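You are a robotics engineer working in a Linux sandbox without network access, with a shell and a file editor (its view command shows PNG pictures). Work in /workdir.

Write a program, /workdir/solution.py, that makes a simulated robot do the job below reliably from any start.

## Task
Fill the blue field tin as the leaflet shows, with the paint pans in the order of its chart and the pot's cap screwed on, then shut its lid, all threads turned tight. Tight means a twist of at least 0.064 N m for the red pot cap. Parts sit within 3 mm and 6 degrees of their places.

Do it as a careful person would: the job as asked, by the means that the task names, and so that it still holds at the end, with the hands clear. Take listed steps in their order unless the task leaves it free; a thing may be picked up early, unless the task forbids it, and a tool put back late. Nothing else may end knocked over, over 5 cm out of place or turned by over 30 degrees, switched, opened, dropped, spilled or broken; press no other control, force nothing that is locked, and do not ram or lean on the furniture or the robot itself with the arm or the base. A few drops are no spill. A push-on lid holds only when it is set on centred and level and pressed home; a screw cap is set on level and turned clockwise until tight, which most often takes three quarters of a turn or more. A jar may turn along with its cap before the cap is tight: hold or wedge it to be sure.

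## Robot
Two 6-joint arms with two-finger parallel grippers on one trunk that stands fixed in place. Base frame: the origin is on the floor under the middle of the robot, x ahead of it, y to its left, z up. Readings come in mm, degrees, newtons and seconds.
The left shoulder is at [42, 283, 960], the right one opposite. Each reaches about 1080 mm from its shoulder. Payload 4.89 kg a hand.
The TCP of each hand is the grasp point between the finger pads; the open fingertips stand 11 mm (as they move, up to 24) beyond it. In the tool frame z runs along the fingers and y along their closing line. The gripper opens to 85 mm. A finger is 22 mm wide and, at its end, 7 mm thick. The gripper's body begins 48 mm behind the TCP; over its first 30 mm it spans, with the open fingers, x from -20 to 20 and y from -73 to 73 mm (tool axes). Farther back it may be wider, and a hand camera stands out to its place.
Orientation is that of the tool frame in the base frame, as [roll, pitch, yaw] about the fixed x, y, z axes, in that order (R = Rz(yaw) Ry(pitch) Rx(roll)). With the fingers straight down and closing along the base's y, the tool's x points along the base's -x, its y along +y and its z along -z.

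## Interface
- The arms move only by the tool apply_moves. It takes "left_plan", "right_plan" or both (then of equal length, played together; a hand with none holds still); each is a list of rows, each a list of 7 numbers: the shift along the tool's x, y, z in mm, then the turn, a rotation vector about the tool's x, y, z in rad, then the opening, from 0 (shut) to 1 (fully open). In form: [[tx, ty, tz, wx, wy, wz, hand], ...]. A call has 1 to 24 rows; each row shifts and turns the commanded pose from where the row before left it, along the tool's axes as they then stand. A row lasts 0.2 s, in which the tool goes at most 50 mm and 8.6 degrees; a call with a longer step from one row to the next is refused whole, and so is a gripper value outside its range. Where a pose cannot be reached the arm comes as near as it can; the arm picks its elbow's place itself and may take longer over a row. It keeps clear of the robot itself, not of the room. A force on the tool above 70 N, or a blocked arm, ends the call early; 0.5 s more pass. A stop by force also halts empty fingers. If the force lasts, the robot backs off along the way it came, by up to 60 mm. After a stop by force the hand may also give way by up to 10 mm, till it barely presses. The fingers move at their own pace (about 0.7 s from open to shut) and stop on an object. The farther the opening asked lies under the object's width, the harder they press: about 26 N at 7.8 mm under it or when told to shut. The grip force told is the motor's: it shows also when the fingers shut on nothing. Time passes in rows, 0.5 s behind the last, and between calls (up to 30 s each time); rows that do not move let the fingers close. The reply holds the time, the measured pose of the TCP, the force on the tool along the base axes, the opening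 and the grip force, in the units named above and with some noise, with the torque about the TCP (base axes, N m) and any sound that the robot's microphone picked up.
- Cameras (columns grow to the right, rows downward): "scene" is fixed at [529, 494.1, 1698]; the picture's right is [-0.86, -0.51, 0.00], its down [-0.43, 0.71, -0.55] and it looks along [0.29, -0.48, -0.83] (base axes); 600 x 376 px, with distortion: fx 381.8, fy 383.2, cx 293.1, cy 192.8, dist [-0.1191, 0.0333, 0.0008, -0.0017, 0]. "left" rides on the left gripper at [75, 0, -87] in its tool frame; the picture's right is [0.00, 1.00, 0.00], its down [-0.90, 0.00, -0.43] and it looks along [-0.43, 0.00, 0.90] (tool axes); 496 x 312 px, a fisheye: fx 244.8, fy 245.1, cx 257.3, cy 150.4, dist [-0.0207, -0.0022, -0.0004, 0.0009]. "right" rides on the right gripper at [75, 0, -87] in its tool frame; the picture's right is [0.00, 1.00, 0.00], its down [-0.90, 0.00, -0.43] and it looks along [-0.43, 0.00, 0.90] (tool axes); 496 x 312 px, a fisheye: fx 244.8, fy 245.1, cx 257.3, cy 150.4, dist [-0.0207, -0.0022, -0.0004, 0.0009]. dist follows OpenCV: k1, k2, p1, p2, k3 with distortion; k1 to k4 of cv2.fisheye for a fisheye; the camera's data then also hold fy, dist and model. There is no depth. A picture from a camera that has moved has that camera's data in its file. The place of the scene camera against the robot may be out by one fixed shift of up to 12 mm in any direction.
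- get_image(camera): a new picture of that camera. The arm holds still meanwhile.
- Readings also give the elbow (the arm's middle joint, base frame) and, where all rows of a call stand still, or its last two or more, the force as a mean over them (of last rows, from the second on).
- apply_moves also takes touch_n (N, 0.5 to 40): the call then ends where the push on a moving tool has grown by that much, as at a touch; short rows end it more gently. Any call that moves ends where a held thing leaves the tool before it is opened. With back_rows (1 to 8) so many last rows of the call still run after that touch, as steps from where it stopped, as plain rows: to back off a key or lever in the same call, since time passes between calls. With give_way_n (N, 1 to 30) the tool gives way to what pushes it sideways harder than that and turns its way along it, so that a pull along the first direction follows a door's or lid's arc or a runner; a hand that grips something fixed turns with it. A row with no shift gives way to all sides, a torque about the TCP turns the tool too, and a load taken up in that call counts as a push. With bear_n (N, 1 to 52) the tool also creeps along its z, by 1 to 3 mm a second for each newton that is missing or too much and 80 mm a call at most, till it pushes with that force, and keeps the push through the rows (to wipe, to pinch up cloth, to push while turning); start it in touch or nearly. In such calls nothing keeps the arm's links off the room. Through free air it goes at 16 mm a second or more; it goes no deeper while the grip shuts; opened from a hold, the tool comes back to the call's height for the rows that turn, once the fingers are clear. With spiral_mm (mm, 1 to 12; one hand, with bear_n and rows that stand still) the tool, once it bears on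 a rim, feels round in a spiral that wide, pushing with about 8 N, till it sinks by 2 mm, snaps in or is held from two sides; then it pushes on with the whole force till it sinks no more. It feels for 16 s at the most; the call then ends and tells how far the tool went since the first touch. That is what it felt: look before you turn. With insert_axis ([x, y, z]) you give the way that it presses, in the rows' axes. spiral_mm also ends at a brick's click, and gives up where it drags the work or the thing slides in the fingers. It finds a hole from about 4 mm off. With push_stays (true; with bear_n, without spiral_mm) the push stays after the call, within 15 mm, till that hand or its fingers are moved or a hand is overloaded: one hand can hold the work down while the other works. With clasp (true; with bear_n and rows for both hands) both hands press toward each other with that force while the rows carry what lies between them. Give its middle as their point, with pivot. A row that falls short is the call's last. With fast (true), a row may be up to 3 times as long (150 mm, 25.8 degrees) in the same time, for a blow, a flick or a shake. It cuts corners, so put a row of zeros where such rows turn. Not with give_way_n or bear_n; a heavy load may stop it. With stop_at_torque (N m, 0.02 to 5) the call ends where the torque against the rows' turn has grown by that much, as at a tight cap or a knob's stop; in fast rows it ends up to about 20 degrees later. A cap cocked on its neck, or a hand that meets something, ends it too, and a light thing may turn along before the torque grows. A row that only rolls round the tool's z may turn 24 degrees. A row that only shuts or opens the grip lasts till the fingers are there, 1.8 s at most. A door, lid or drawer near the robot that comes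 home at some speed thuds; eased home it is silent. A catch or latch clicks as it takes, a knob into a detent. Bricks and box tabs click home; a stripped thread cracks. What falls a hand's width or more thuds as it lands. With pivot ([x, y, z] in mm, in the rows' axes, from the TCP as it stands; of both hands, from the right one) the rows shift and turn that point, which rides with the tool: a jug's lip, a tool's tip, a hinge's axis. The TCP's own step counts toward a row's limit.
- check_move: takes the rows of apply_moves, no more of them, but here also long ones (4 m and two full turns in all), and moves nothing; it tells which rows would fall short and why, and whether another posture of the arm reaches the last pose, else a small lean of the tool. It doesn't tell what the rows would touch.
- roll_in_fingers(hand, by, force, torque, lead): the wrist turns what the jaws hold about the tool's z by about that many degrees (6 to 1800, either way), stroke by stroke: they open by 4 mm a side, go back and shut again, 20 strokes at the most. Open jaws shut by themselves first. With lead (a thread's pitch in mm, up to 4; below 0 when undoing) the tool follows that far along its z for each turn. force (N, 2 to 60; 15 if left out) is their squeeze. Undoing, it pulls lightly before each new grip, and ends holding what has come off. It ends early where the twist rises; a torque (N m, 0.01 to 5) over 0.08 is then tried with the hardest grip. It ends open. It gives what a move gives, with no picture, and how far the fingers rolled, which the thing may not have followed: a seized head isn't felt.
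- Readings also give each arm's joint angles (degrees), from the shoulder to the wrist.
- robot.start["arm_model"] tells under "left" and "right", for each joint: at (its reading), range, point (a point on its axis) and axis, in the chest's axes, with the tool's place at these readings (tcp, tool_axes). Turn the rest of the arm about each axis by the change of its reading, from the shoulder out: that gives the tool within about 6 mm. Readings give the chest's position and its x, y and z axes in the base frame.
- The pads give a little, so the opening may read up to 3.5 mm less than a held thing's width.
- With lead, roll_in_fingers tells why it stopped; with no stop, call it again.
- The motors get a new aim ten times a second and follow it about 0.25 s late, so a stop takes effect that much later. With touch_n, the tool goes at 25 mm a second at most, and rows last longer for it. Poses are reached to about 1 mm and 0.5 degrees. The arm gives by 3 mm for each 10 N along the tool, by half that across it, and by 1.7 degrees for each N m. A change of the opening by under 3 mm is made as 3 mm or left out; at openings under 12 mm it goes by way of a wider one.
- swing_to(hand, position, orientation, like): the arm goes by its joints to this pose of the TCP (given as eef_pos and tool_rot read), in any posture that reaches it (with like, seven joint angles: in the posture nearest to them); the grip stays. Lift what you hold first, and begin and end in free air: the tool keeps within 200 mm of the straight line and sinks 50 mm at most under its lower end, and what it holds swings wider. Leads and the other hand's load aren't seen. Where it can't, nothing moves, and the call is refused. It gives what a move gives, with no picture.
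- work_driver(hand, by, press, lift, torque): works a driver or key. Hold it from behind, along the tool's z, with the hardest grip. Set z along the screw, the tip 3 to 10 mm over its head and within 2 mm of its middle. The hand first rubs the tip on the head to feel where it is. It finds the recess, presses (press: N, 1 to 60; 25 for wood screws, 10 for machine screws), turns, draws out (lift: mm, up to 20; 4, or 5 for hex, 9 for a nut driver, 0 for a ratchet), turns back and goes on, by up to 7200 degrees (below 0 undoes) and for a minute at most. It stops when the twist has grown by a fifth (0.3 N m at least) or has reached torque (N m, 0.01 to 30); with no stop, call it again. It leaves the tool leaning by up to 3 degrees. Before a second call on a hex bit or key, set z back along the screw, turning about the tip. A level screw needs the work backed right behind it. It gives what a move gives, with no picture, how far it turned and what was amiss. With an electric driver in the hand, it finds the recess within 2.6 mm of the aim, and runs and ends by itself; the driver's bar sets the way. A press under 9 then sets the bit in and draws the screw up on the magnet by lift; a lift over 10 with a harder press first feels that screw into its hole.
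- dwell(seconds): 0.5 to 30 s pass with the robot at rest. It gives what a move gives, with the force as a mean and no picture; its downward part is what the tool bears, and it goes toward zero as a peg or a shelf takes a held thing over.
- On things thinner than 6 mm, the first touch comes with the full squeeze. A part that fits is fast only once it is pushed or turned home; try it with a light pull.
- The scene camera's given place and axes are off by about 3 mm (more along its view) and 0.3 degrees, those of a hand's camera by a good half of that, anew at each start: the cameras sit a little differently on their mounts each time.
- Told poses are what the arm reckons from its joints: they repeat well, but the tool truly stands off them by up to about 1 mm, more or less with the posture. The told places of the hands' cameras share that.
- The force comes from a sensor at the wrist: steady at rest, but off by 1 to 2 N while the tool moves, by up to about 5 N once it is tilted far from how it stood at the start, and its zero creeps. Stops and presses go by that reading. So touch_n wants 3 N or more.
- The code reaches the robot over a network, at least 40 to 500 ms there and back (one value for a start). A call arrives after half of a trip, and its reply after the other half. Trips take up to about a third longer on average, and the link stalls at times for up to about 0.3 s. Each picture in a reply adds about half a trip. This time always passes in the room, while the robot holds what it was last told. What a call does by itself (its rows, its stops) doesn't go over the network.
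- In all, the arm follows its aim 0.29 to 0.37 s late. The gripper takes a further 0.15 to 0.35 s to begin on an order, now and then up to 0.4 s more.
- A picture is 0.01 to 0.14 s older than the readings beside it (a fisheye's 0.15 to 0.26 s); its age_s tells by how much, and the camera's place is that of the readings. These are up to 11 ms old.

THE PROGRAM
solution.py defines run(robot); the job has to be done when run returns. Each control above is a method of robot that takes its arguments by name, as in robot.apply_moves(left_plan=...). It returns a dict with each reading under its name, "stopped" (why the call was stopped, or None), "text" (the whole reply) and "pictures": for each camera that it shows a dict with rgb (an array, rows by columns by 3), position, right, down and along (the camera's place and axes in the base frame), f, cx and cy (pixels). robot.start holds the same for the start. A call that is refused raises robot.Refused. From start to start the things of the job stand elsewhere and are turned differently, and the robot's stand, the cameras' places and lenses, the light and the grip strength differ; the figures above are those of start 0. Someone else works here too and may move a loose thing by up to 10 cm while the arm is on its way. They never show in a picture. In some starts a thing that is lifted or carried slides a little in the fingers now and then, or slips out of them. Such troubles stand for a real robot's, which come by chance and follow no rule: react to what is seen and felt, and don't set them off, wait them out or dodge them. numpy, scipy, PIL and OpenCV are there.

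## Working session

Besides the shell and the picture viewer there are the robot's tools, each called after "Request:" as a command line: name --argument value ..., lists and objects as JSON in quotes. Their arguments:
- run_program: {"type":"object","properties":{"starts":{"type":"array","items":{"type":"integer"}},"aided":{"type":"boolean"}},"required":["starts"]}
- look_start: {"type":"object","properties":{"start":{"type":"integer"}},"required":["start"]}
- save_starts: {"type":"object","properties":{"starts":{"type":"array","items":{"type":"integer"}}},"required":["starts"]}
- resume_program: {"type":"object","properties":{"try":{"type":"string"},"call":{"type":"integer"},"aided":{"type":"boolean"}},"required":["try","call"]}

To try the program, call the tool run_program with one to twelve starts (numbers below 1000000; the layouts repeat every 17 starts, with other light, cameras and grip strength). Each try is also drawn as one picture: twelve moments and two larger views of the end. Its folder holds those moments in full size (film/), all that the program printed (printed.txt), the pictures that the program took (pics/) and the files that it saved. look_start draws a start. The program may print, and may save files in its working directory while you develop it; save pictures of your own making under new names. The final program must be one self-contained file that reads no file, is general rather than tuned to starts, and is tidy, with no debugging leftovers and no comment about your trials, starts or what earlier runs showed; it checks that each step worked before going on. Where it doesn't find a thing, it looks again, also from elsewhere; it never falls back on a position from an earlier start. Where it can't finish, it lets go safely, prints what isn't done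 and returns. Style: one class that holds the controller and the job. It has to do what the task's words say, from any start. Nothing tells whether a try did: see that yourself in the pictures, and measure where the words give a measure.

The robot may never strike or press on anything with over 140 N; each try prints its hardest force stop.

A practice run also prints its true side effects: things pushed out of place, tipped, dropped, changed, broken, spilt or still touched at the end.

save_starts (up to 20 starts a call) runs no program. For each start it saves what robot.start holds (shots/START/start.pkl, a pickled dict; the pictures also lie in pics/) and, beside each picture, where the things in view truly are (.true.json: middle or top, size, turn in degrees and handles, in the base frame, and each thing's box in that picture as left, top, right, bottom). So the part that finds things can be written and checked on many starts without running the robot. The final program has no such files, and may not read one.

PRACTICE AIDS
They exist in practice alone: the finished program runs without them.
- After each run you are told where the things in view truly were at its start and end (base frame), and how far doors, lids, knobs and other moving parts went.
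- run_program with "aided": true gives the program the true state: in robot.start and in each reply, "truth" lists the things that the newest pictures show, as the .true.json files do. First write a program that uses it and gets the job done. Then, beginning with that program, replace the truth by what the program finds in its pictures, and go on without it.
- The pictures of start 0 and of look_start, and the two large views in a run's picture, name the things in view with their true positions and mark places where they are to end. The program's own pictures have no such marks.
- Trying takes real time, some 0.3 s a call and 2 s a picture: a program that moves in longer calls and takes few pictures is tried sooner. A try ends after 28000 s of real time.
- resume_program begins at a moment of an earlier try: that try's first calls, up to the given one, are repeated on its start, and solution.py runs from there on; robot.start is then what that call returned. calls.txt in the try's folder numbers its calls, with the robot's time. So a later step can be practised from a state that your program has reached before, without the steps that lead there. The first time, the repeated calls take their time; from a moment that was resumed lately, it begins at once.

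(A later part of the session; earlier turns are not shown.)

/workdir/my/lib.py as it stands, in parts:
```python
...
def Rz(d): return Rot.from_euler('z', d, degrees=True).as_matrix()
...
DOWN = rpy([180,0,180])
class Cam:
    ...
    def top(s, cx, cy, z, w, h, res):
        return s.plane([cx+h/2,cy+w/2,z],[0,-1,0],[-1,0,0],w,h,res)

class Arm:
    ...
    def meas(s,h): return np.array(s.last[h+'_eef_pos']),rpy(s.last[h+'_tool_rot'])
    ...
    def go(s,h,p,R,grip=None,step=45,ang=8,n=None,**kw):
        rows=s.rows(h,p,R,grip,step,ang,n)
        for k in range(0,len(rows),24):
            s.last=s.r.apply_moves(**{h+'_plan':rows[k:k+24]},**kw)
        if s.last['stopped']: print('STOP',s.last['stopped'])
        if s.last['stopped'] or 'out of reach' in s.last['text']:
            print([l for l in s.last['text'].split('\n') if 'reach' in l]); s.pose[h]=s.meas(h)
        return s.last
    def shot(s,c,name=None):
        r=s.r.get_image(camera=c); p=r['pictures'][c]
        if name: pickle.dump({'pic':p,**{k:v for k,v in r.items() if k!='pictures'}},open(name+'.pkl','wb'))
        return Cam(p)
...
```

View /workdir/my/a.png

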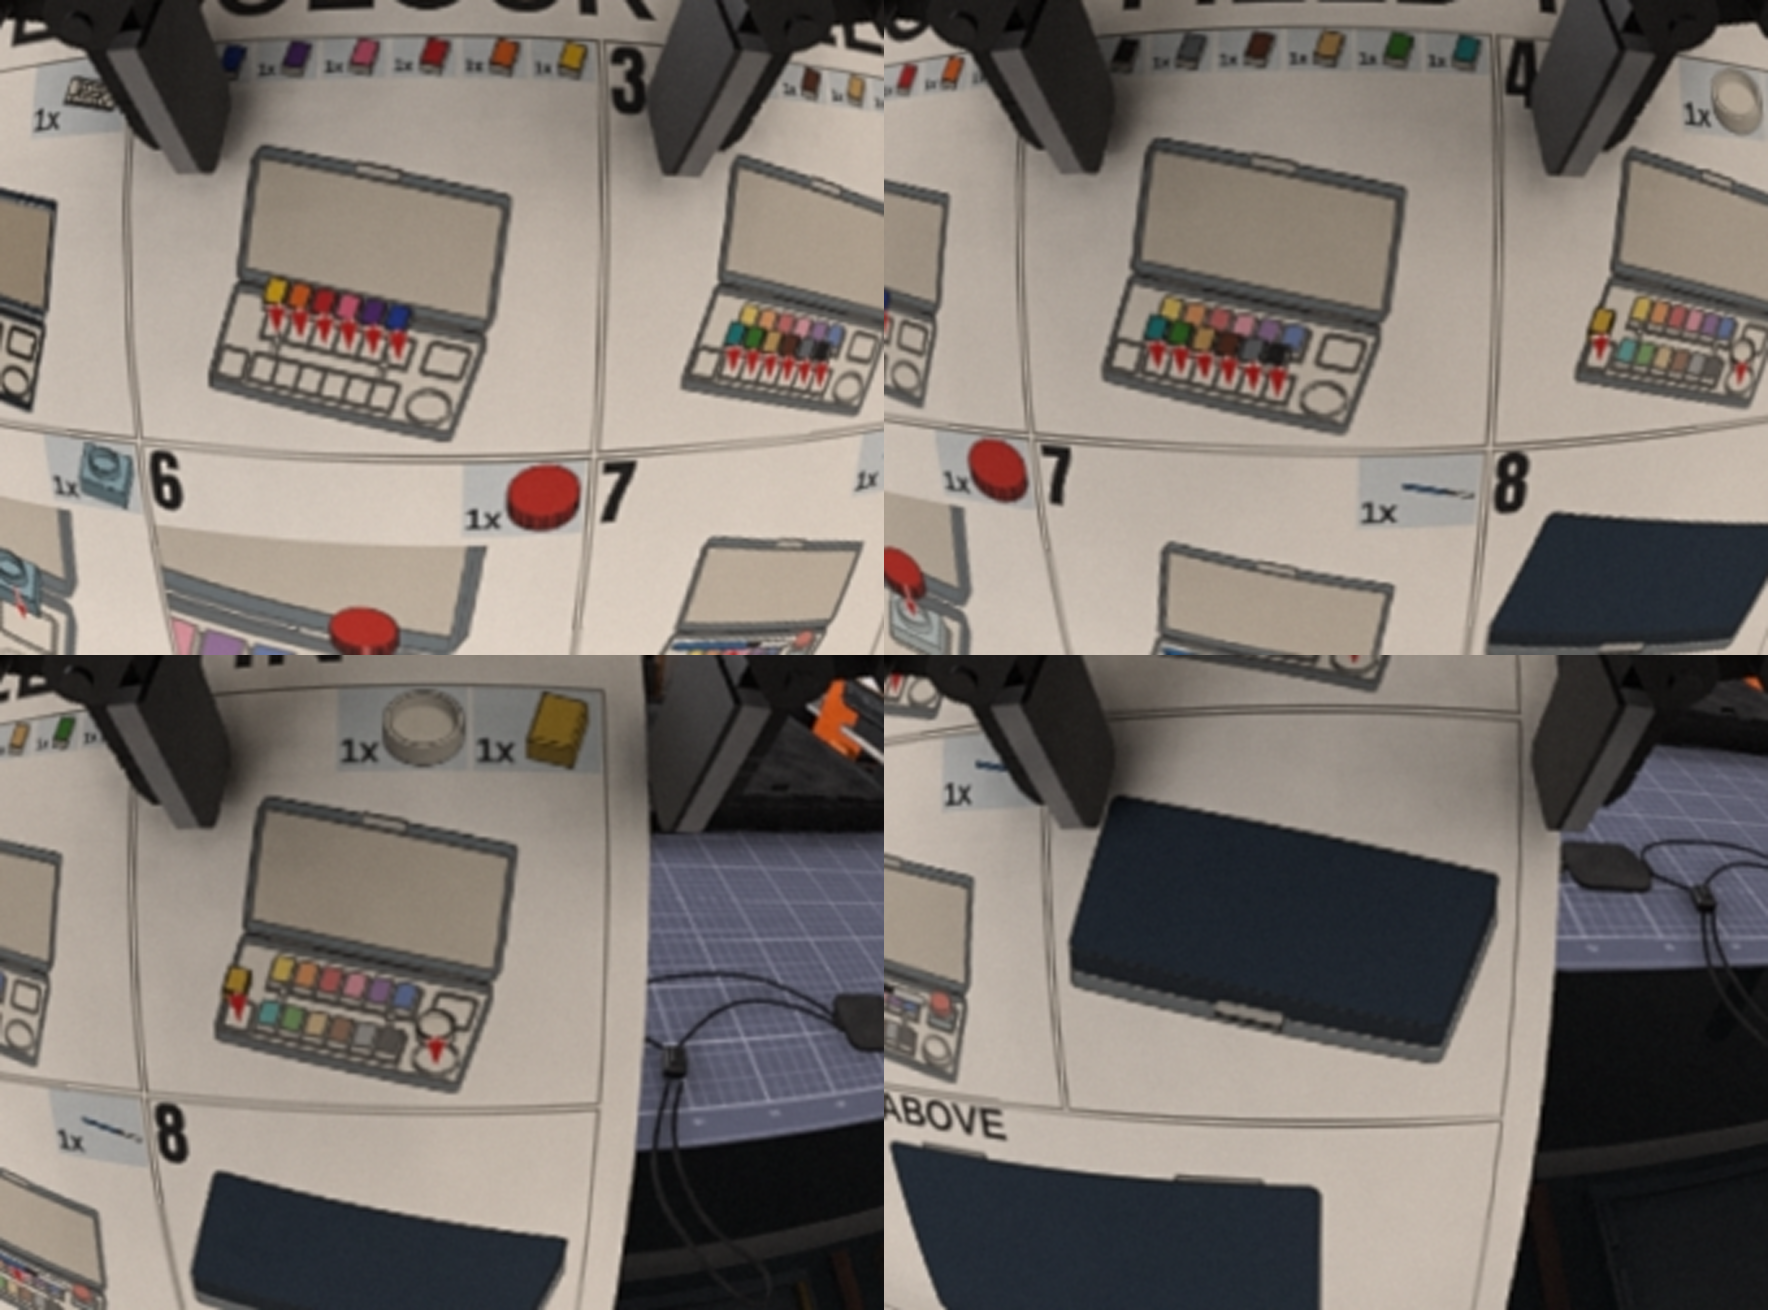

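View /workdir/my/b.png

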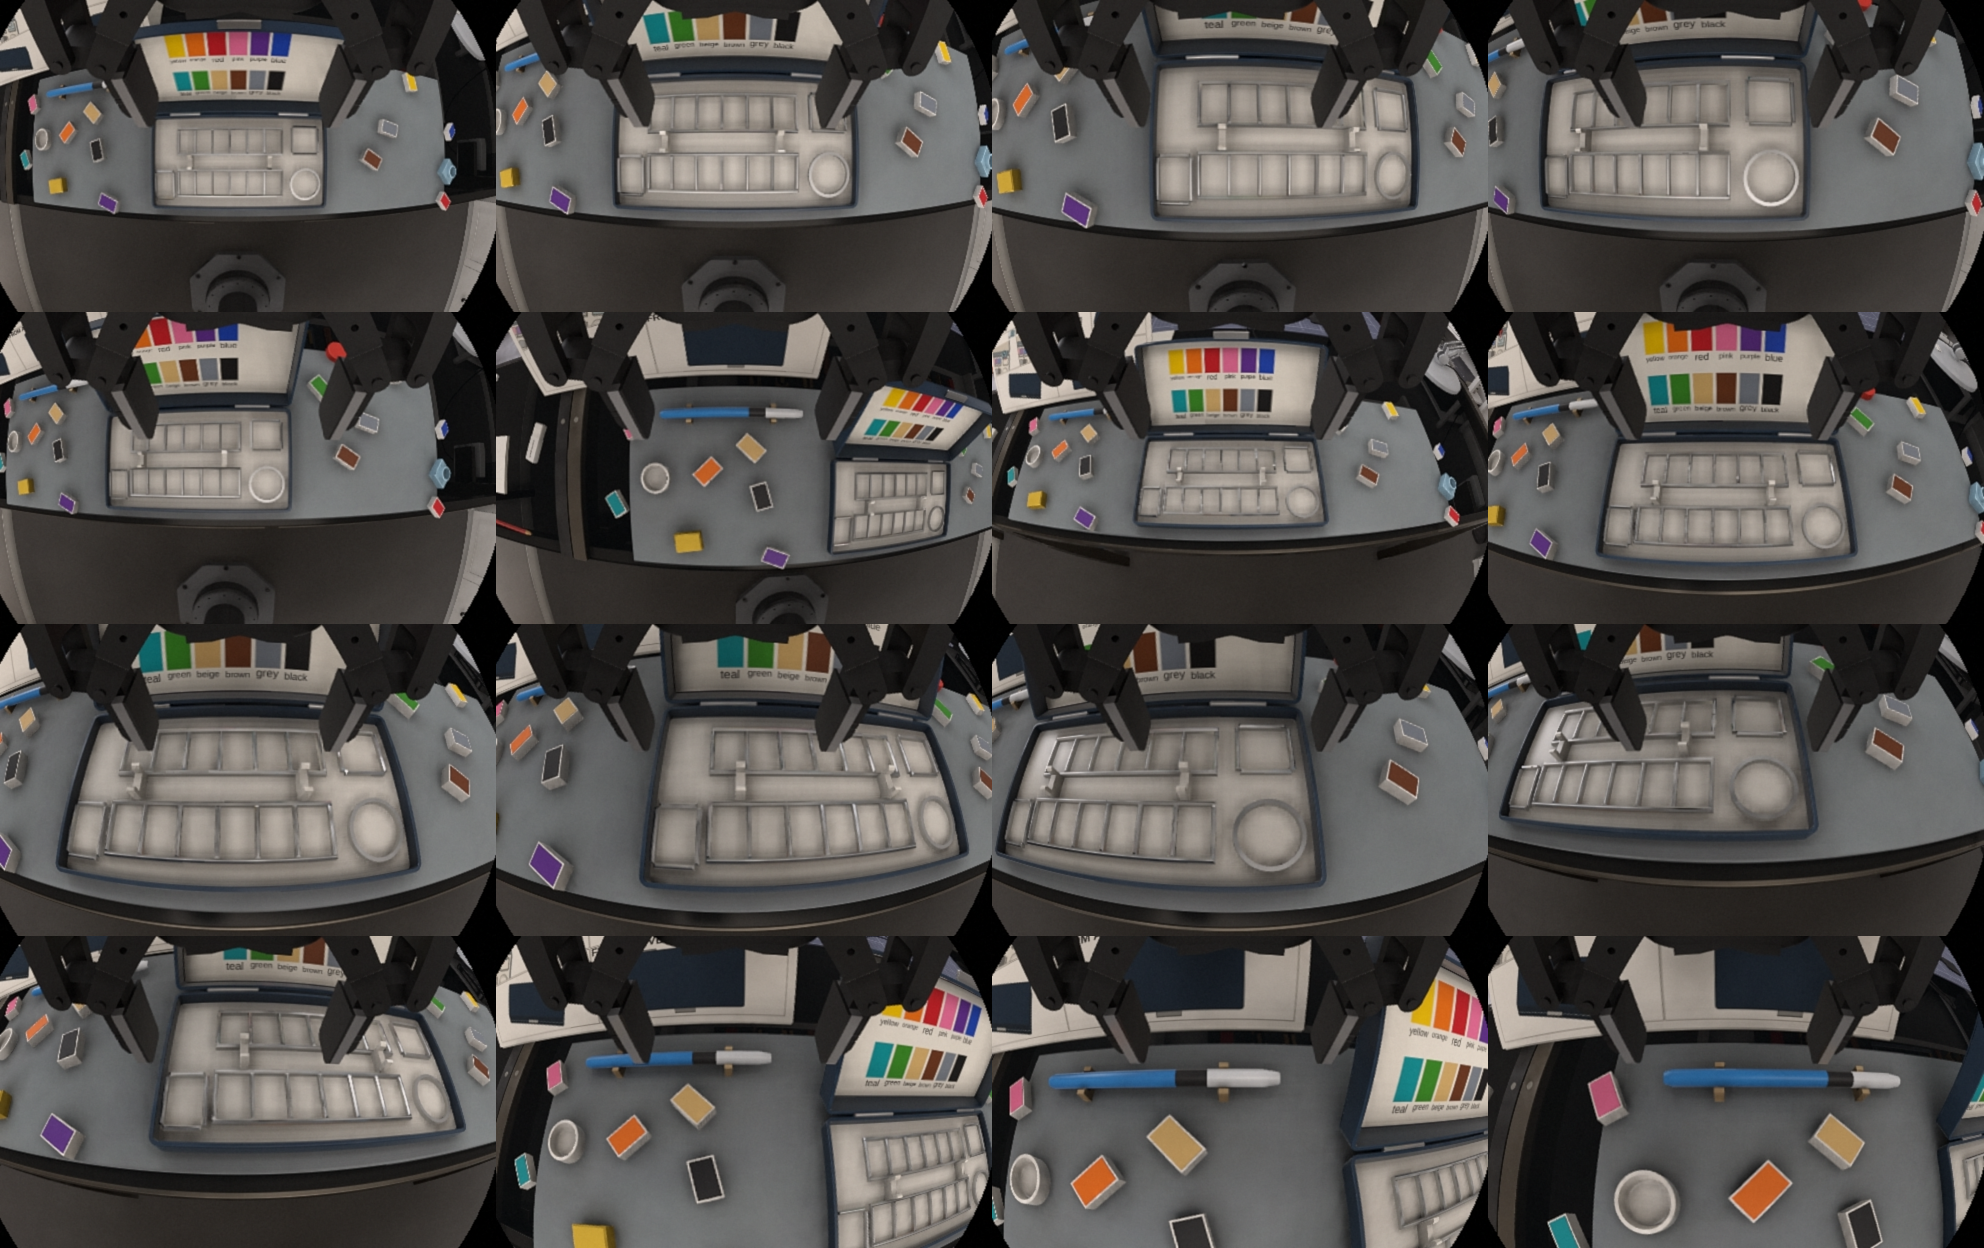

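```bash
cd /workdir; cat > my/v.py <<'E'
import sys; sys.path.insert(0,'my')
from lib import *
def L(run,n): return Cam(pickle.load(open(f'{run}/{n}.pkl','rb'))['pic'])
def grid(im,cx,cy,w,h,res,step=10,ox=0,oy=0):
    im=np.ascontiguousarray(im[:,:,::-1])
    for y in np.arange(-300,301,step):
        u=int(round((cy+w/2-(oy+y))/res))
        if 0<=u<im.shape[1]:
            cv2.line(im,(u,0),(u,8),(0,255,255),1); cv2.putText(im,str(y),(u-10,20),0,0.35,(0,255,255),1)
            for x in np.arange(-300,301,step):
                v=int(round((cx+h/2-(ox+x))/res))
                if 0<=v<im.shape[0]: im[max(v-1,0):v+1,max(u-1,0):u+1]=(0,0,255)
    for x in np.arange(-300,301,step):
        v=int(round((cx+h/2-(ox+x))/res))
        if 0<=v<im.shape[0]:
            cv2.line(im,(0,v),(8,v),(0,255,255),1); cv2.putText(im,str(x),(10,v+4),0,0.35,(0,255,255),1)
    return im
E
python3 - <<'E'
import sys; sys.path.insert(0,'my')
from v import *
run='runs/004_start14'
out=[]
for n in ['tin8','tin3']:
    c=L(run,n); print(c.pos)
    im=c.top(638,-5,766,260,150,0.16)
    im=np.clip(im*1.35,0,255).astype(np.uint8)
    out.append(grid(im,638,-5,260,150,0.16,10,638,-5))
cv2.imwrite('my/a.png',np.vstack(out))
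cv2.imwrite('my/b.png',np.vstack([cv2.resize(np.clip(L(run,n).rgb[::-1,::-1,::-1][60:280]*1.35,0,255).astype(np.uint8),None,fx=3.6,fy=3.6,interpolation=cv2.INTER_CUBIC) for n in ('tin9','tin10')]))
E
```

```text
[575.6  -4.2 899.7]
[620.1 -59.1 946.1]
```

View /workdir/my/a.png

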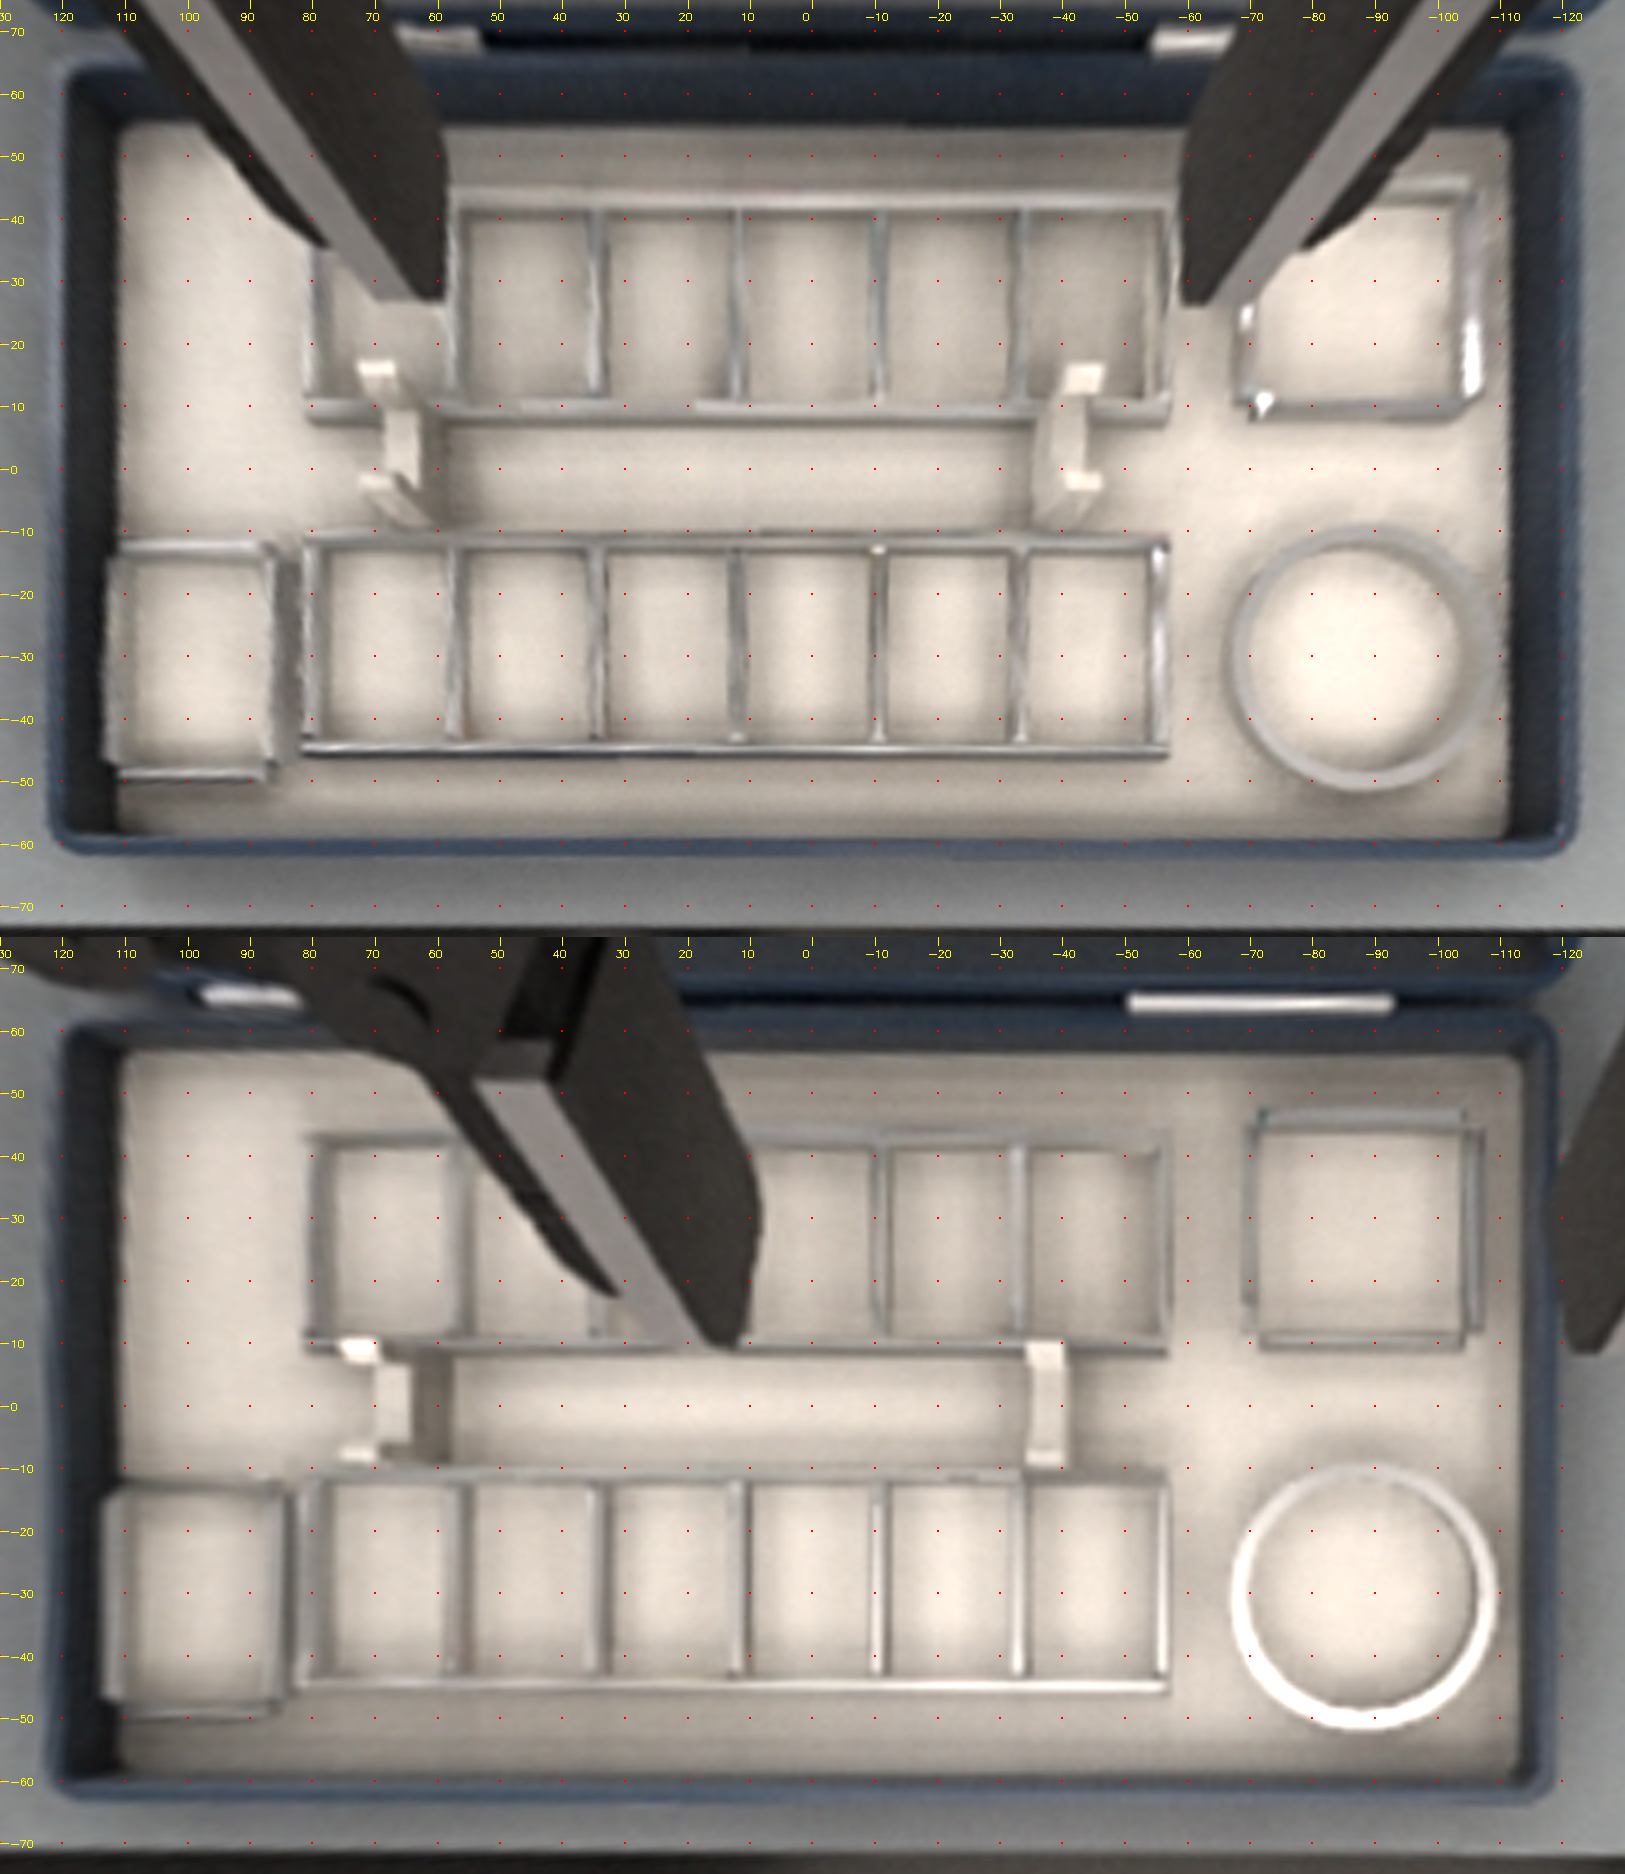

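View /workdir/my/b.png

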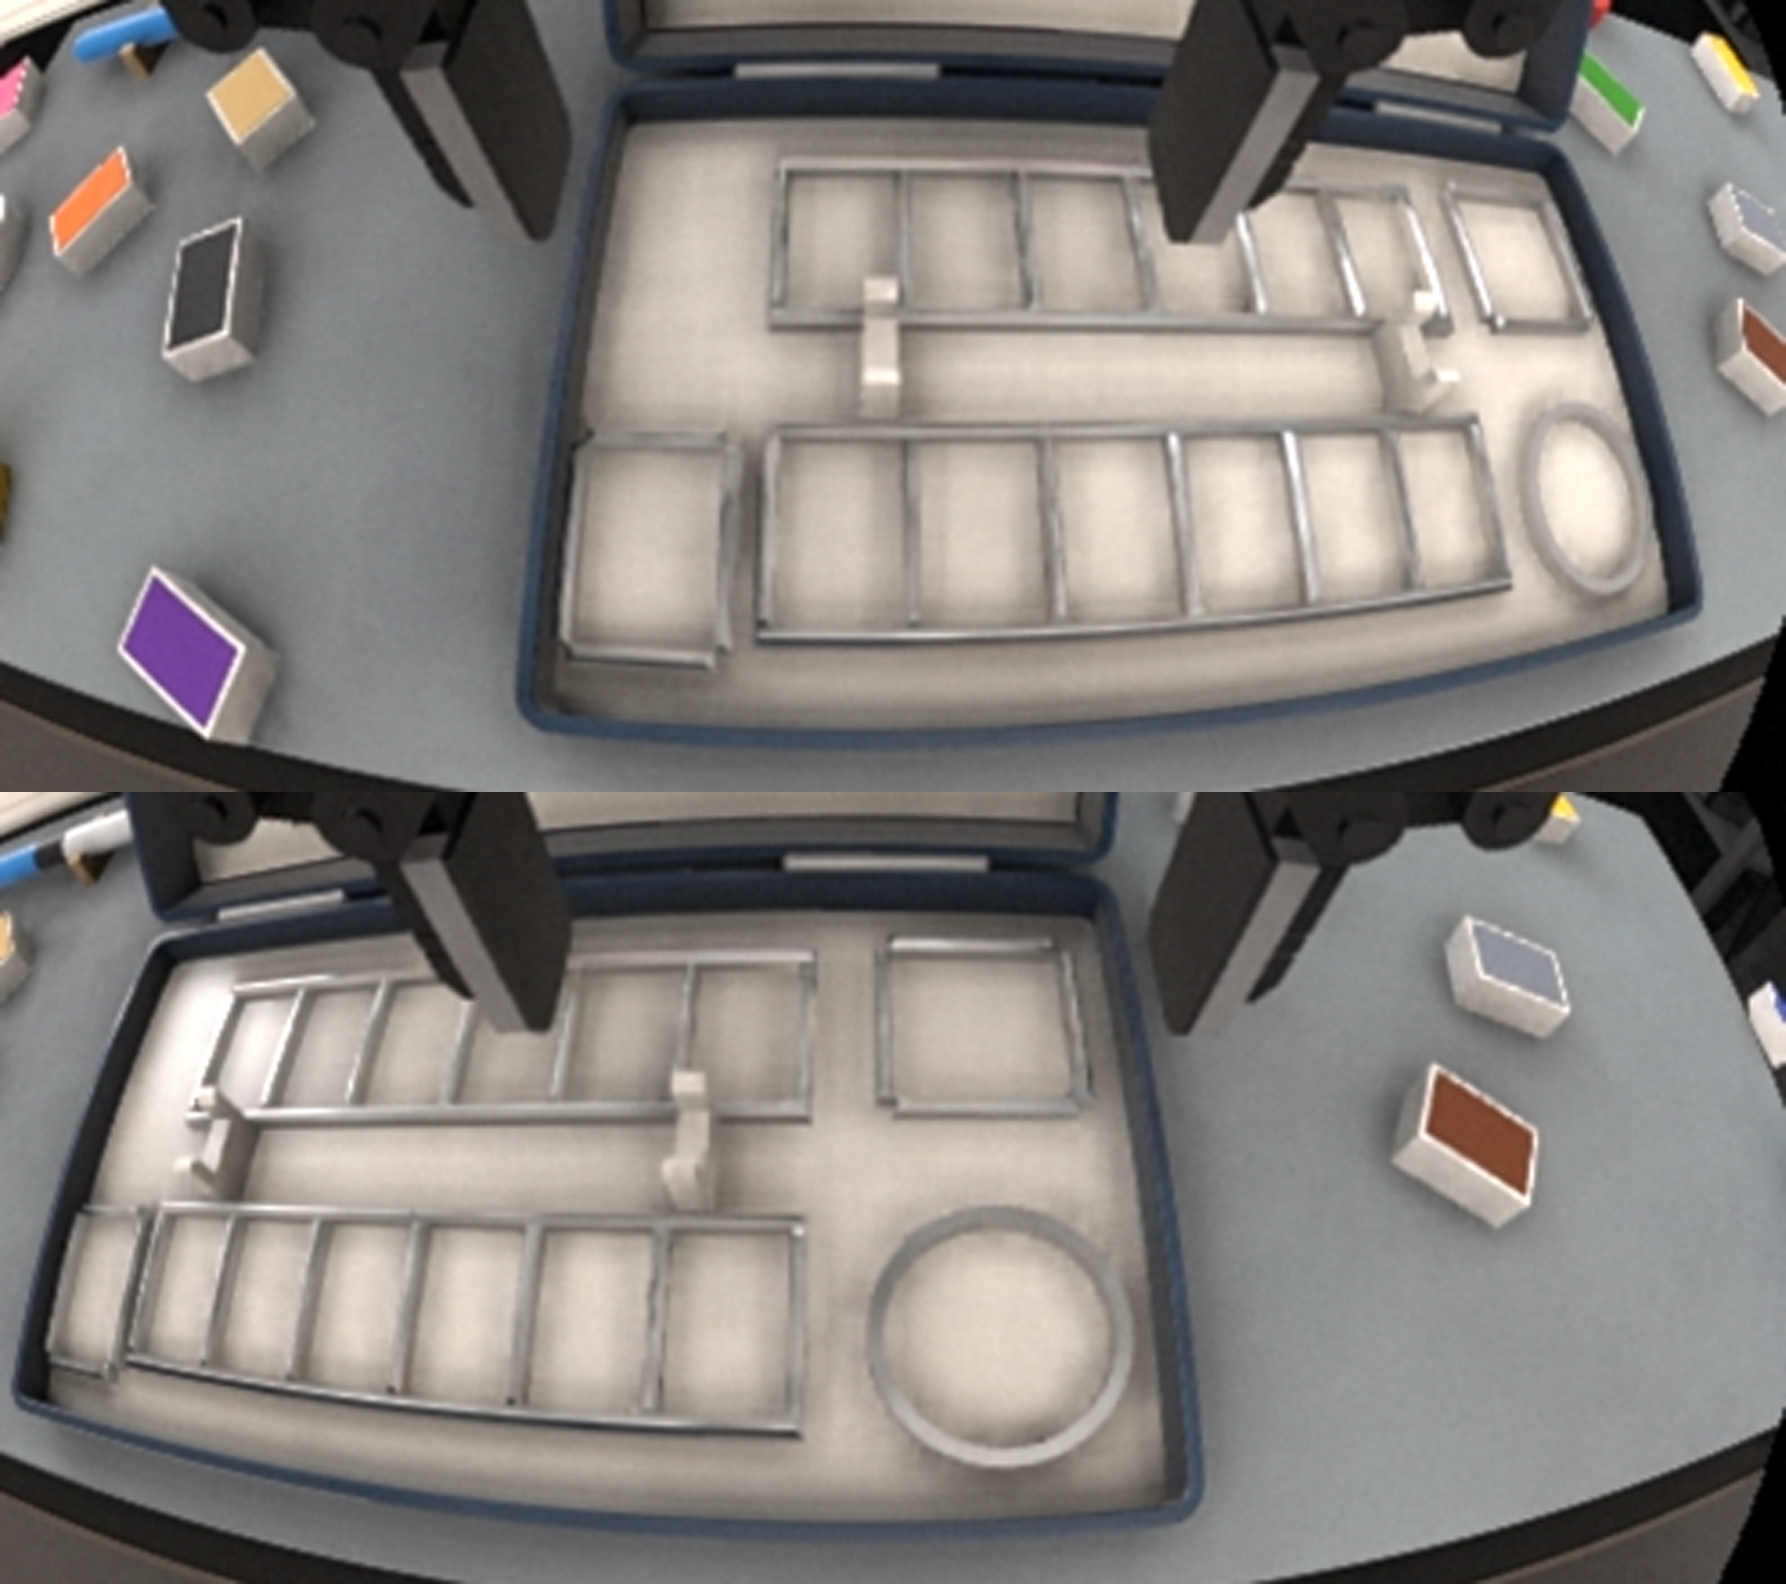

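```bash
cd /workdir; cat >> my/lib.py <<'E'

def brief(r,h):
    extra=[l for l in r['text'].split('\n') if not any(l.startswith(k) for k in('clock','left_','right_','chest','left joints allow','right joints allow'))]
    return f"t={r['clock']} p={r[h+'_eef_pos']} rot={r[h+'_tool_rot']} F={r[h+'_contact_force']} T={r[h+'_ft_torque']} w={r[h+'_grip_width']} gf={r[h+'_grasp_force']} stop={r['stopped']} {extra}"
def truth(r,name):
    return [t for t in r.get('truth',[]) if name in t['name']]
E
cat > my/explore2.py <<'E'
def run(robot):
    a=Arm(robot); h='left'
    a.go('right',[500,-450,1050],DOWN)
    T=np.array([638,-5,0.])
    a.go(h,[620,150,900],DOWN)
    for w in (85,70,55,40,30,20,0):
        a.go(h,[625,140 if w<60 else 145,800],Rz(90)@DOWN,grip=w/85)
        a.go(h,*a.pose[h],n=3)
        print(w,brief(a.last,h))
        a.go(h,[625,140 if w<60 else 145,762],Rz(90)@DOWN,step=2,touch_n=4)
        print(w,brief(a.last,h))
        r=robot.dwell(seconds=0.5); print('   ',brief(r,h)); a.last=r; a.pose[h]=a.meas(h)
    a.go(h,[625,140,860],Rz(90)@DOWN)
    a.go(h,[660,0,830],DOWN)
    for w in (0,12,19,25,30,36,45,60,85):
        a.go(h,*a.pose[h],grip=w/85,n=1); print(w,brief(a.last,h))
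        a.shot(h,f'fing{w}')
    # pick the orange pan
    for name,cell in (('orange',(27,45.9)),('purple',(27,-21.9)),('beige',(-27,23.3))):
        t=truth(robot.start,name)[0]; c=np.array(t['centre'],float)
        yaw=(t['yaw']+90)%180-90
        R=Rz(yaw)@DOWN
        a.go(h,[c[0],c[1],850],R,grip=44/85)
        a.go(h,[c[0],c[1],810],R); a.shot(h,name+'_a')
        a.go(h,[c[0],c[1],787.5],R,step=10); a.shot(h,name+'_b')
        a.go(h,*a.pose[h],grip=24/85,n=1); print('grip',brief(a.last,h))
        a.go(h,[c[0],c[1],825],R,step=15); a.shot(h,name+'_c'); print(truth(a.last,name))
        R=Rz(90)@DOWN
        p=T+[cell[0],cell[1],825]
        a.go(h,p,R,step=25); print(brief(a.last,h)); a.shot(h,name+'_d')
        p[2]=800
        a.go(h,p,R,step=10); print(brief(a.last,h)); r=robot.get_image(camera=h); print(truth(r,name)); a.shot(h,name+'_e')
        p[2]=786
        a.go(h,p,R,step=1.5,touch_n=4); print(brief(a.last,h)); r=robot.get_image(camera=h); print(truth(r,name)); a.last=r; a.pose[h]=a.meas(h)
        a.go(h,*a.pose[h],grip=34/85,n=1); print('open',brief(a.last,h))
        p[2]=850
        a.go(h,p,R,step=10); a.shot(h,name+'_f'); r=robot.get_image(camera='scene'); print(truth(r,name))
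E
cat my/lib.py my/explore2.py > solution.py
```

```text
(no output)
```

Request:
run_program --starts '[14]' --aided true

```text
start 14: the program crashed; ended at 115 s after 65 calls; force stops 0; side effects: field orange is still touched; picture: runs/005_start14/film.png
truly, at the start (base frame, mm): blue field tin middle [638.0, -5.0, 769.0], turned -90.0 degrees; yellow paint pan middle [768.0, -287.0, 764.0], turned -83.0 degrees; orange paint pan middle [683.0, 262.0, 764.0], turned -136.0 degrees; red paint pan middle [568.0, -367.0, 764.0], turned 140.0 degrees; pink paint pan middle [740.0, 361.0, 764.0], turned -61.0 degrees; purple paint pan middle [579.0, 182.0, 764.0], turned 158.0 degrees; blue paint pan middle [692.0, -390.0, 760.0], turned -147.0 degrees; teal paint pan middle [641.0, 384.0, 756.0], turned 121.0 degrees; green paint pan middle [728.0, -163.0, 764.0], turned 130.0 degrees; beige paint pan middle [710.0, 212.0, 764.0], turned 138.0 degrees; brown paint pan middle [641.0, -194.0, 764.0], turned -31.0 degrees; grey paint pan middle [687.0, -228.0, 764.0], turned -14.0 degrees; black paint pan middle [654.0, 200.0, 764.0], turned 106.0 degrees; small wiping sponge middle [599.0, 286.0, 766.0], turned 8.0 degrees; little mixing dish middle [675.0, 325.0, 765.0], turned -90.0 degrees; square water pot middle [620.0, -373.0, 770.0], turned 48.0 degrees
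truly, at the end (base frame, mm): blue field tin middle [638.0, -5.0, 769.0], turned -90.0 degrees; yellow paint pan middle [768.0, -287.0, 764.0], turned -83.0 degrees; orange paint pan middle [664.0, 41.0, 801.0], turned -91.0 degrees; red paint pan middle [568.0, -367.0, 764.0], turned 140.0 degrees; pink paint pan middle [740.0, 361.0, 764.0], turned -61.0 degrees; purple paint pan middle [579.0, 182.0, 764.0], turned 158.0 degrees; blue paint pan middle [692.0, -390.0, 760.0], turned -147.0 degrees; teal paint pan middle [641.0, 384.0, 756.0], turned 121.0 degrees; green paint pan middle [728.0, -163.0, 764.0], turned 130.0 degrees; beige paint pan middle [710.0, 212.0, 764.0], turned 138.0 degrees; brown paint pan middle [641.0, -194.0, 764.0], turned -31.0 degrees; grey paint pan middle [687.0, -228.0, 764.0], turned -14.0 degrees; black paint pan middle [654.0, 200.0, 764.0], turned 106.0 degrees; small wiping sponge middle [599.0, 286.0, 766.0], turned 8.0 degrees; little mixing dish middle [675.0, 325.0, 765.0], turned -90.0 degrees; square water pot middle [620.0, -373.0, 770.0], turned 48.0 degrees
01, 0.01, 0.0] w=18.8 gf=0.0 stop=None []
25 t=82.3 p=[658.5, 0.1, 829.3] rot=[179.6, 0.1, 179.5] F=[-0.1, 0.0, 0.2] T=[-0.01, -0.01, 0.01] w=24.8 gf=0.1 stop=None []
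30 t=84.8 p=[658.5, 0.1, 829.3] rot=[179.6, 0.2, 179.5] F=[-0.4, -0.1, 0.1] T=[0.0, -0.03, 0.0] w=30.0 gf=0.1 stop=None []
36 t=87.2 p=[658.5, 0.1, 829.3] rot=[179.6, 0.1, 179.5] F=[0.0, 0.1, 0.2] T=[-0.02, 0.01, 0.01] w=36.0 gf=0.0 stop=None []
45 t=89.5 p=[658.5, 0.1, 829.3] rot=[179.6, 0.2, 179.5] F=[-0.1, -0.2, 0.0] T=[0.02, 0.0, 0.0] w=44.8 gf=0.1 stop=None []
60 t=92.0 p=[658.5, 0.1, 829.3] rot=[179.6, 0.2, 179.5] F=[-0.1, -0.2, 0.3] T=[0.02, 0.01, 0.0] w=60.0 gf=0.1 stop=None []
85 t=94.5 p=[658.5, 0.1, 829.3] rot=[179.6, 0.2, 179.5] F=[-0.1, -0.1, 0.4] T=[0.02, 0.01, 0.01] w=84.8 gf=0.0 stop=None []
grip t=104.1 p=[683.4, 261.6, 787.9] rot=[179.9, 0.3, -136.6] F=[0.2, 0.2, 0.2] T=[-0.04, 0.02, 0.01] w=30.0 gf=22.7 stop=None []
[{'name': 'orange paint pan', 'centre': [683.0, 261.0, 802.0], 'size': [19.0, 30.0, 13.0], 'yaw': -137.0, 'tilt': 0, 'foot_top_z': [796.0, 808.0]}]
t=109.5 p=[663.9, 41.1, 823.8] rot=[-179.9, 0.4, -90.3] F=[0.2, -0.1, 0.0] T=[0.02, 0.04, 0.01] w=30.0 gf=22.8 stop=None []
t=111.5 p=[663.9, 40.9, 824.0] rot=[-179.9, 0.4, -90.4] F=[0.2, -0.8, 0.1] T=[0.11, 0.04, 0.01] w=30.0 gf=23.4 stop=None []
[{'name': 'orange paint pan', 'centre': [664.0, 41.0, 801.0], 'size': [19.0, 30.0, 13.0], 'yaw': -91.0, 'tilt': 0, 'foot_top_z': [794.0, 807.0]}]
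t=114.3 p=[663.9, 40.9, 824.0] rot=[-179.9, 0.4, -90.4] F=[0.1, -0.4, 0.0] T=[0.05, 0.03, 0.0] w=30.0 gf=23.0 stop=None []
[{'name': 'orange paint pan', 'centre': [664.0, 41.0, 801.0], 'size': [19.0, 30.0, 13.0], 'yaw': -91.0, 'tilt': 0, 'foot_top_z': [794.0, 807.0]}]
Traceback (most recent call last):
  File "solution.py", line 120, in run
    a.go(h,p,R,step=1.5,touch_n=4); print(brief(a.last,h)); r=robot.get_image(camera=h); print(truth(r,name)); a.last=r; a.pose[h]=a.meas(h)
                                                                                                                                   ~~~~~~^^^
  File "solution.py", line 56, in meas
    def meas(s,h): return np.array(s.last[h+'_eef_pos']),rpy(s.last[h+'_tool_rot'])
                                   ~~~~~~^^^^^^^^^^^^^^
KeyError: 'left_eef_pos'
```

```bash
cd /workdir; cat $(ls -d runs/*/ | tail -1)printed.txt | cut -c1-330
```

```text
85 t=10.4 p=[624.9, 145.6, 799.7] rot=[179.9, 0.3, -90.1] F=[0.3, 0.0, 0.2] T=[-0.01, 0.04, 0.01] w=85.2 gf=0.2 stop=None []
STOP stopped in row 18 (left hand): the force on the tool changed by as much as was asked; the commanded pose now lies on the row's line, as far along as the tool got
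[]
85 t=15.1 p=[625.0, 145.5, 768.5] rot=[179.9, 0.3, -90.1] F=[-0.5, 0.5, 1.9] T=[-0.07, -0.08, 0.01] w=85.2 gf=0.6 stop=stopped in row 18 (left hand): the force on the tool changed by as much as was asked; the commanded pose now lies on the row's line, as far along as the tool got ["stopped in row 18 (left hand): the force on the
    t=16.6 p=[625.0, 145.5, 768.5] rot=[179.9, 0.3, -90.1] F=[-0.7, 0.6, 1.0] T=[-0.08, -0.09, 0.01] w=85.2 gf=0.0 stop=None []
70 t=20.2 p=[624.5, 145.5, 800.1] rot=[-179.9, -0.4, -90.1] F=[0.0, -0.2, -0.1] T=[0.01, 0.0, -0.01] w=70.4 gf=0.0 stop=None []
STOP stopped in row 16 (left hand): the force on the tool changed by as much as was asked; the commanded pose now lies on the row's line, as far along as the tool got
[]
70 t=24.4 p=[624.9, 145.5, 774.1] rot=[180.0, -0.3, -90.1] F=[0.4, -0.3, 1.1] T=[0.02, 0.04, 0.0] w=70.4 gf=0.2 stop=stopped in row 16 (left hand): the force on the tool changed by as much as was asked; the commanded pose now lies on the row's line, as far along as the tool got ["stopped in row 16 (left hand): the force on the t
    t=25.9 p=[624.8, 145.5, 774.2] rot=[-179.9, -0.4, -90.1] F=[0.3, 0.1, 1.0] T=[0.0, 0.03, 0.0] w=70.4 gf=0.1 stop=None []
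55 t=29.5 p=[625.2, 139.3, 799.6] rot=[179.9, 0.0, -89.9] F=[0.3, 0.3, 0.3] T=[-0.04, 0.04, -0.01] w=55.2 gf=0.1 stop=None []
STOP stopped in row 13 (left hand): the force on the tool changed by as much as was asked; the commanded pose now lies on the row's line, as far along as the tool got
[]
55 t=33.2 p=[625.4, 138.9, 778.0] rot=[179.9, 0.0, -89.9] F=[-0.3, 0.0, 1.0] T=[-0.03, -0.04, 0.0] w=55.2 gf=0.3 stop=stopped in row 13 (left hand): the force on the tool changed by as much as was asked; the commanded pose now lies on the row's line, as far along as the tool got ["stopped in row 13 (left hand): the force on the 
    t=34.8 p=[625.5, 138.9, 778.0] rot=[179.9, 0.0, -89.9] F=[-0.1, -0.2, 0.6] T=[0.02, 0.0, 0.01] w=55.2 gf=0.1 stop=None []
40 t=38.4 p=[624.5, 140.0, 799.5] rot=[179.9, 0.0, -89.9] F=[-0.3, -0.4, 0.3] T=[0.06, -0.03, -0.01] w=40.4 gf=0.0 stop=None []
STOP stopped in row 12 (left hand): the force on the tool changed by as much as was asked; the commanded pose now lies on the row's line, as far along as the tool got
[]
40 t=41.8 p=[624.4, 140.3, 780.4] rot=[179.9, 0.0, -89.9] F=[0.1, 0.3, 1.1] T=[-0.06, 0.03, 0.01] w=40.4 gf=0.0 stop=stopped in row 12 (left hand): the force on the tool changed by as much as was asked; the commanded pose now lies on the row's line, as far along as the tool got ["stopped in row 12 (left hand): the force on the t
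    t=43.4 p=[624.4, 140.3, 780.4] rot=[179.9, 0.0, -89.9] F=[0.3, 0.5, 0.5] T=[-0.08, 0.05, 0.01] w=40.4 gf=0.0 stop=None []
30 t=47.0 p=[625.0, 139.8, 799.7] rot=[179.9, 0.0, -89.9] F=[-0.6, 0.1, -0.3] T=[-0.02, -0.07, -0.01] w=30.4 gf=0.1 stop=None []
STOP stopped in row 11 (left hand): the force on the tool changed by as much as was asked; the commanded pose now lies on the row's line, as far along as the tool got
[]
30 t=50.3 p=[625.8, 140.2, 781.0] rot=[179.9, 0.0, -89.9] F=[-0.5, -0.9, 1.1] T=[0.11, -0.06, 0.02] w=30.4 gf=0.1 stop=stopped in row 11 (left hand): the force on the tool changed by as much as was asked; the commanded pose now lies on the row's line, as far along as the tool got ["stopped in row 11 (left hand): the force on the
    t=51.8 p=[625.7, 140.2, 781.0] rot=[179.9, 0.0, -89.9] F=[-0.4, -0.9, 0.6] T=[0.13, -0.05, 0.02] w=30.4 gf=0.1 stop=None []
20 t=55.3 p=[624.0, 140.2, 799.8] rot=[-179.9, -0.1, -89.9] F=[-0.5, 0.1, -0.2] T=[-0.02, -0.07, 0.0] w=20.4 gf=0.0 stop=None []
STOP stopped in row 12 (left hand): the force on the tool changed by as much as was asked; the commanded pose now lies on the row's line, as far along as the tool got
[]
20 t=58.7 p=[624.4, 140.0, 782.2] rot=[-179.9, -0.1, -89.9] F=[-0.1, -0.9, 0.4] T=[0.1, 0.0, 0.02] w=20.4 gf=0.1 stop=stopped in row 12 (left hand): the force on the tool changed by as much as was asked; the commanded pose now lies on the row's line, as far along as the tool got ["stopped in row 12 (left hand): the force on the 
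    t=60.2 p=[624.4, 140.0, 782.2] rot=[-179.9, -0.1, -89.9] F=[-0.3, -0.6, 0.2] T=[0.08, -0.02, 0.01] w=20.4 gf=0.1 stop=None []
0 t=63.7 p=[624.2, 140.0, 799.7] rot=[-179.9, -0.1, -89.9] F=[-0.2, -0.6, 0.9] T=[0.08, -0.02, -0.01] w=0.0 gf=27.8 stop=None []
STOP stopped in row 11 (left hand): the force on the tool changed by as much as was asked; the commanded pose now lies on the row's line, as far along as the tool got
[]
0 t=67.0 p=[625.3, 139.9, 781.8] rot=[-179.9, -0.1, -89.9] F=[-0.3, -0.3, 1.0] T=[0.01, -0.01, 0.01] w=0.0 gf=27.8 stop=stopped in row 11 (left hand): the force on the tool changed by as much as was asked; the commanded pose now lies on the row's line, as far along as the tool got ["stopped in row 11 (left hand): the force on th
    t=68.5 p=[625.3, 139.9, 781.8] rot=[-179.9, -0.1, -89.9] F=[-0.2, 0.0, 0.7] T=[0.0, -0.01, 0.01] w=0.0 gf=27.9 stop=None []
0 t=74.9 p=[658.5, 0.1, 829.3] rot=[179.6, 0.2, 179.5] F=[-0.2, -0.3, 0.2] T=[0.04, -0.01, 0.0] w=0.0 gf=27.6 stop=None []
12 t=77.4 p=[658.5, 0.1, 829.3] rot=[179.6, 0.2, 179.5] F=[-0.3, -0.1, 0.2] T=[0.01, -0.02, 0.0] w=12.0 gf=0.0 stop=None []
19 t=79.8 p=[658.5, 0.1, 829.3] rot=[179.6, 0.2, 179.5] F=[-0.1, 0.0, 0.0] T=[-0.01, 0.01, 0.0] w=18.8 gf=0.0 stop=None []
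25 t=82.3 p=[658.5, 0.1, 829.3] rot=[179.6, 0.1, 179.5] F=[-0.1, 0.0, 0.2] T=[-0.01, -0.01, 0.01] w=24.8 gf=0.1 stop=None []
30 t=84.8 p=[658.5, 0.1, 829.3] rot=[179.6, 0.2, 179.5] F=[-0.4, -0.1, 0.1] T=[0.0, -0.03, 0.0] w=30.0 gf=0.1 stop=None []
36 t=87.2 p=[658.5, 0.1, 829.3] rot=[179.6, 0.1, 179.5] F=[0.0, 0.1, 0.2] T=[-0.02, 0.01, 0.01] w=36.0 gf=0.0 stop=None []
45 t=89.5 p=[658.5, 0.1, 829.3] rot=[179.6, 0.2, 179.5] F=[-0.1, -0.2, 0.0] T=[0.02, 0.0, 0.0] w=44.8 gf=0.1 stop=None []
60 t=92.0 p=[658.5, 0.1, 829.3] rot=[179.6, 0.2, 179.5] F=[-0.1, -0.2, 0.3] T=[0.02, 0.01, 0.0] w=60.0 gf=0.1 stop=None []
85 t=94.5 p=[658.5, 0.1, 829.3] rot=[179.6, 0.2, 179.5] F=[-0.1, -0.1, 0.4] T=[0.02, 0.01, 0.01] w=84.8 gf=0.0 stop=None []
grip t=104.1 p=[683.4, 261.6, 787.9] rot=[179.9, 0.3, -136.6] F=[0.2, 0.2, 0.2] T=[-0.04, 0.02, 0.01] w=30.0 gf=22.7 stop=None []
[{'name': 'orange paint pan', 'centre': [683.0, 261.0, 802.0], 'size': [19.0, 30.0, 13.0], 'yaw': -137.0, 'tilt': 0, 'foot_top_z': [796.0, 808.0]}]
t=109.5 p=[663.9, 41.1, 823.8] rot=[-179.9, 0.4, -90.3] F=[0.2, -0.1, 0.0] T=[0.02, 0.04, 0.01] w=30.0 gf=22.8 stop=None []
t=111.5 p=[663.9, 40.9, 824.0] rot=[-179.9, 0.4, -90.4] F=[0.2, -0.8, 0.1] T=[0.11, 0.04, 0.01] w=30.0 gf=23.4 stop=None []
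[{'name': 'orange paint pan', 'centre': [664.0, 41.0, 801.0], 'size': [19.0, 30.0, 13.0], 'yaw': -91.0, 'tilt': 0, 'foot_top_z': [794.0, 807.0]}]
t=114.3 p=[663.9, 40.9, 824.0] rot=[-179.9, 0.4, -90.4] F=[0.1, -0.4, 0.0] T=[0.05, 0.03, 0.0] w=30.0 gf=23.0 stop=None []
[{'name': 'orange paint pan', 'centre': [664.0, 41.0, 801.0], 'size': [19.0, 30.0, 13.0], 'yaw': -91.0, 'tilt': 0, 'foot_top_z': [794.0, 807.0]}]
Traceback (most recent call last):
  File "solution.py", line 120, in run
    a.go(h,p,R,step=1.5,touch_n=4); print(brief(a.last,h)); r=robot.get_image(camera=h); print(truth(r,name)); a.last=r; a.pose[h]=a.meas(h)
                                                                                                                                   ~~~~~~^^^
  File "solution.py", line 56, in meas
    def meas(s,h): return np.array(s.last[h+'_eef_pos']),rpy(s.last[h+'_tool_rot'])
                                   ~~~~~~^^^^^^^^^^^^^^
KeyError: 'left_eef_pos'
```

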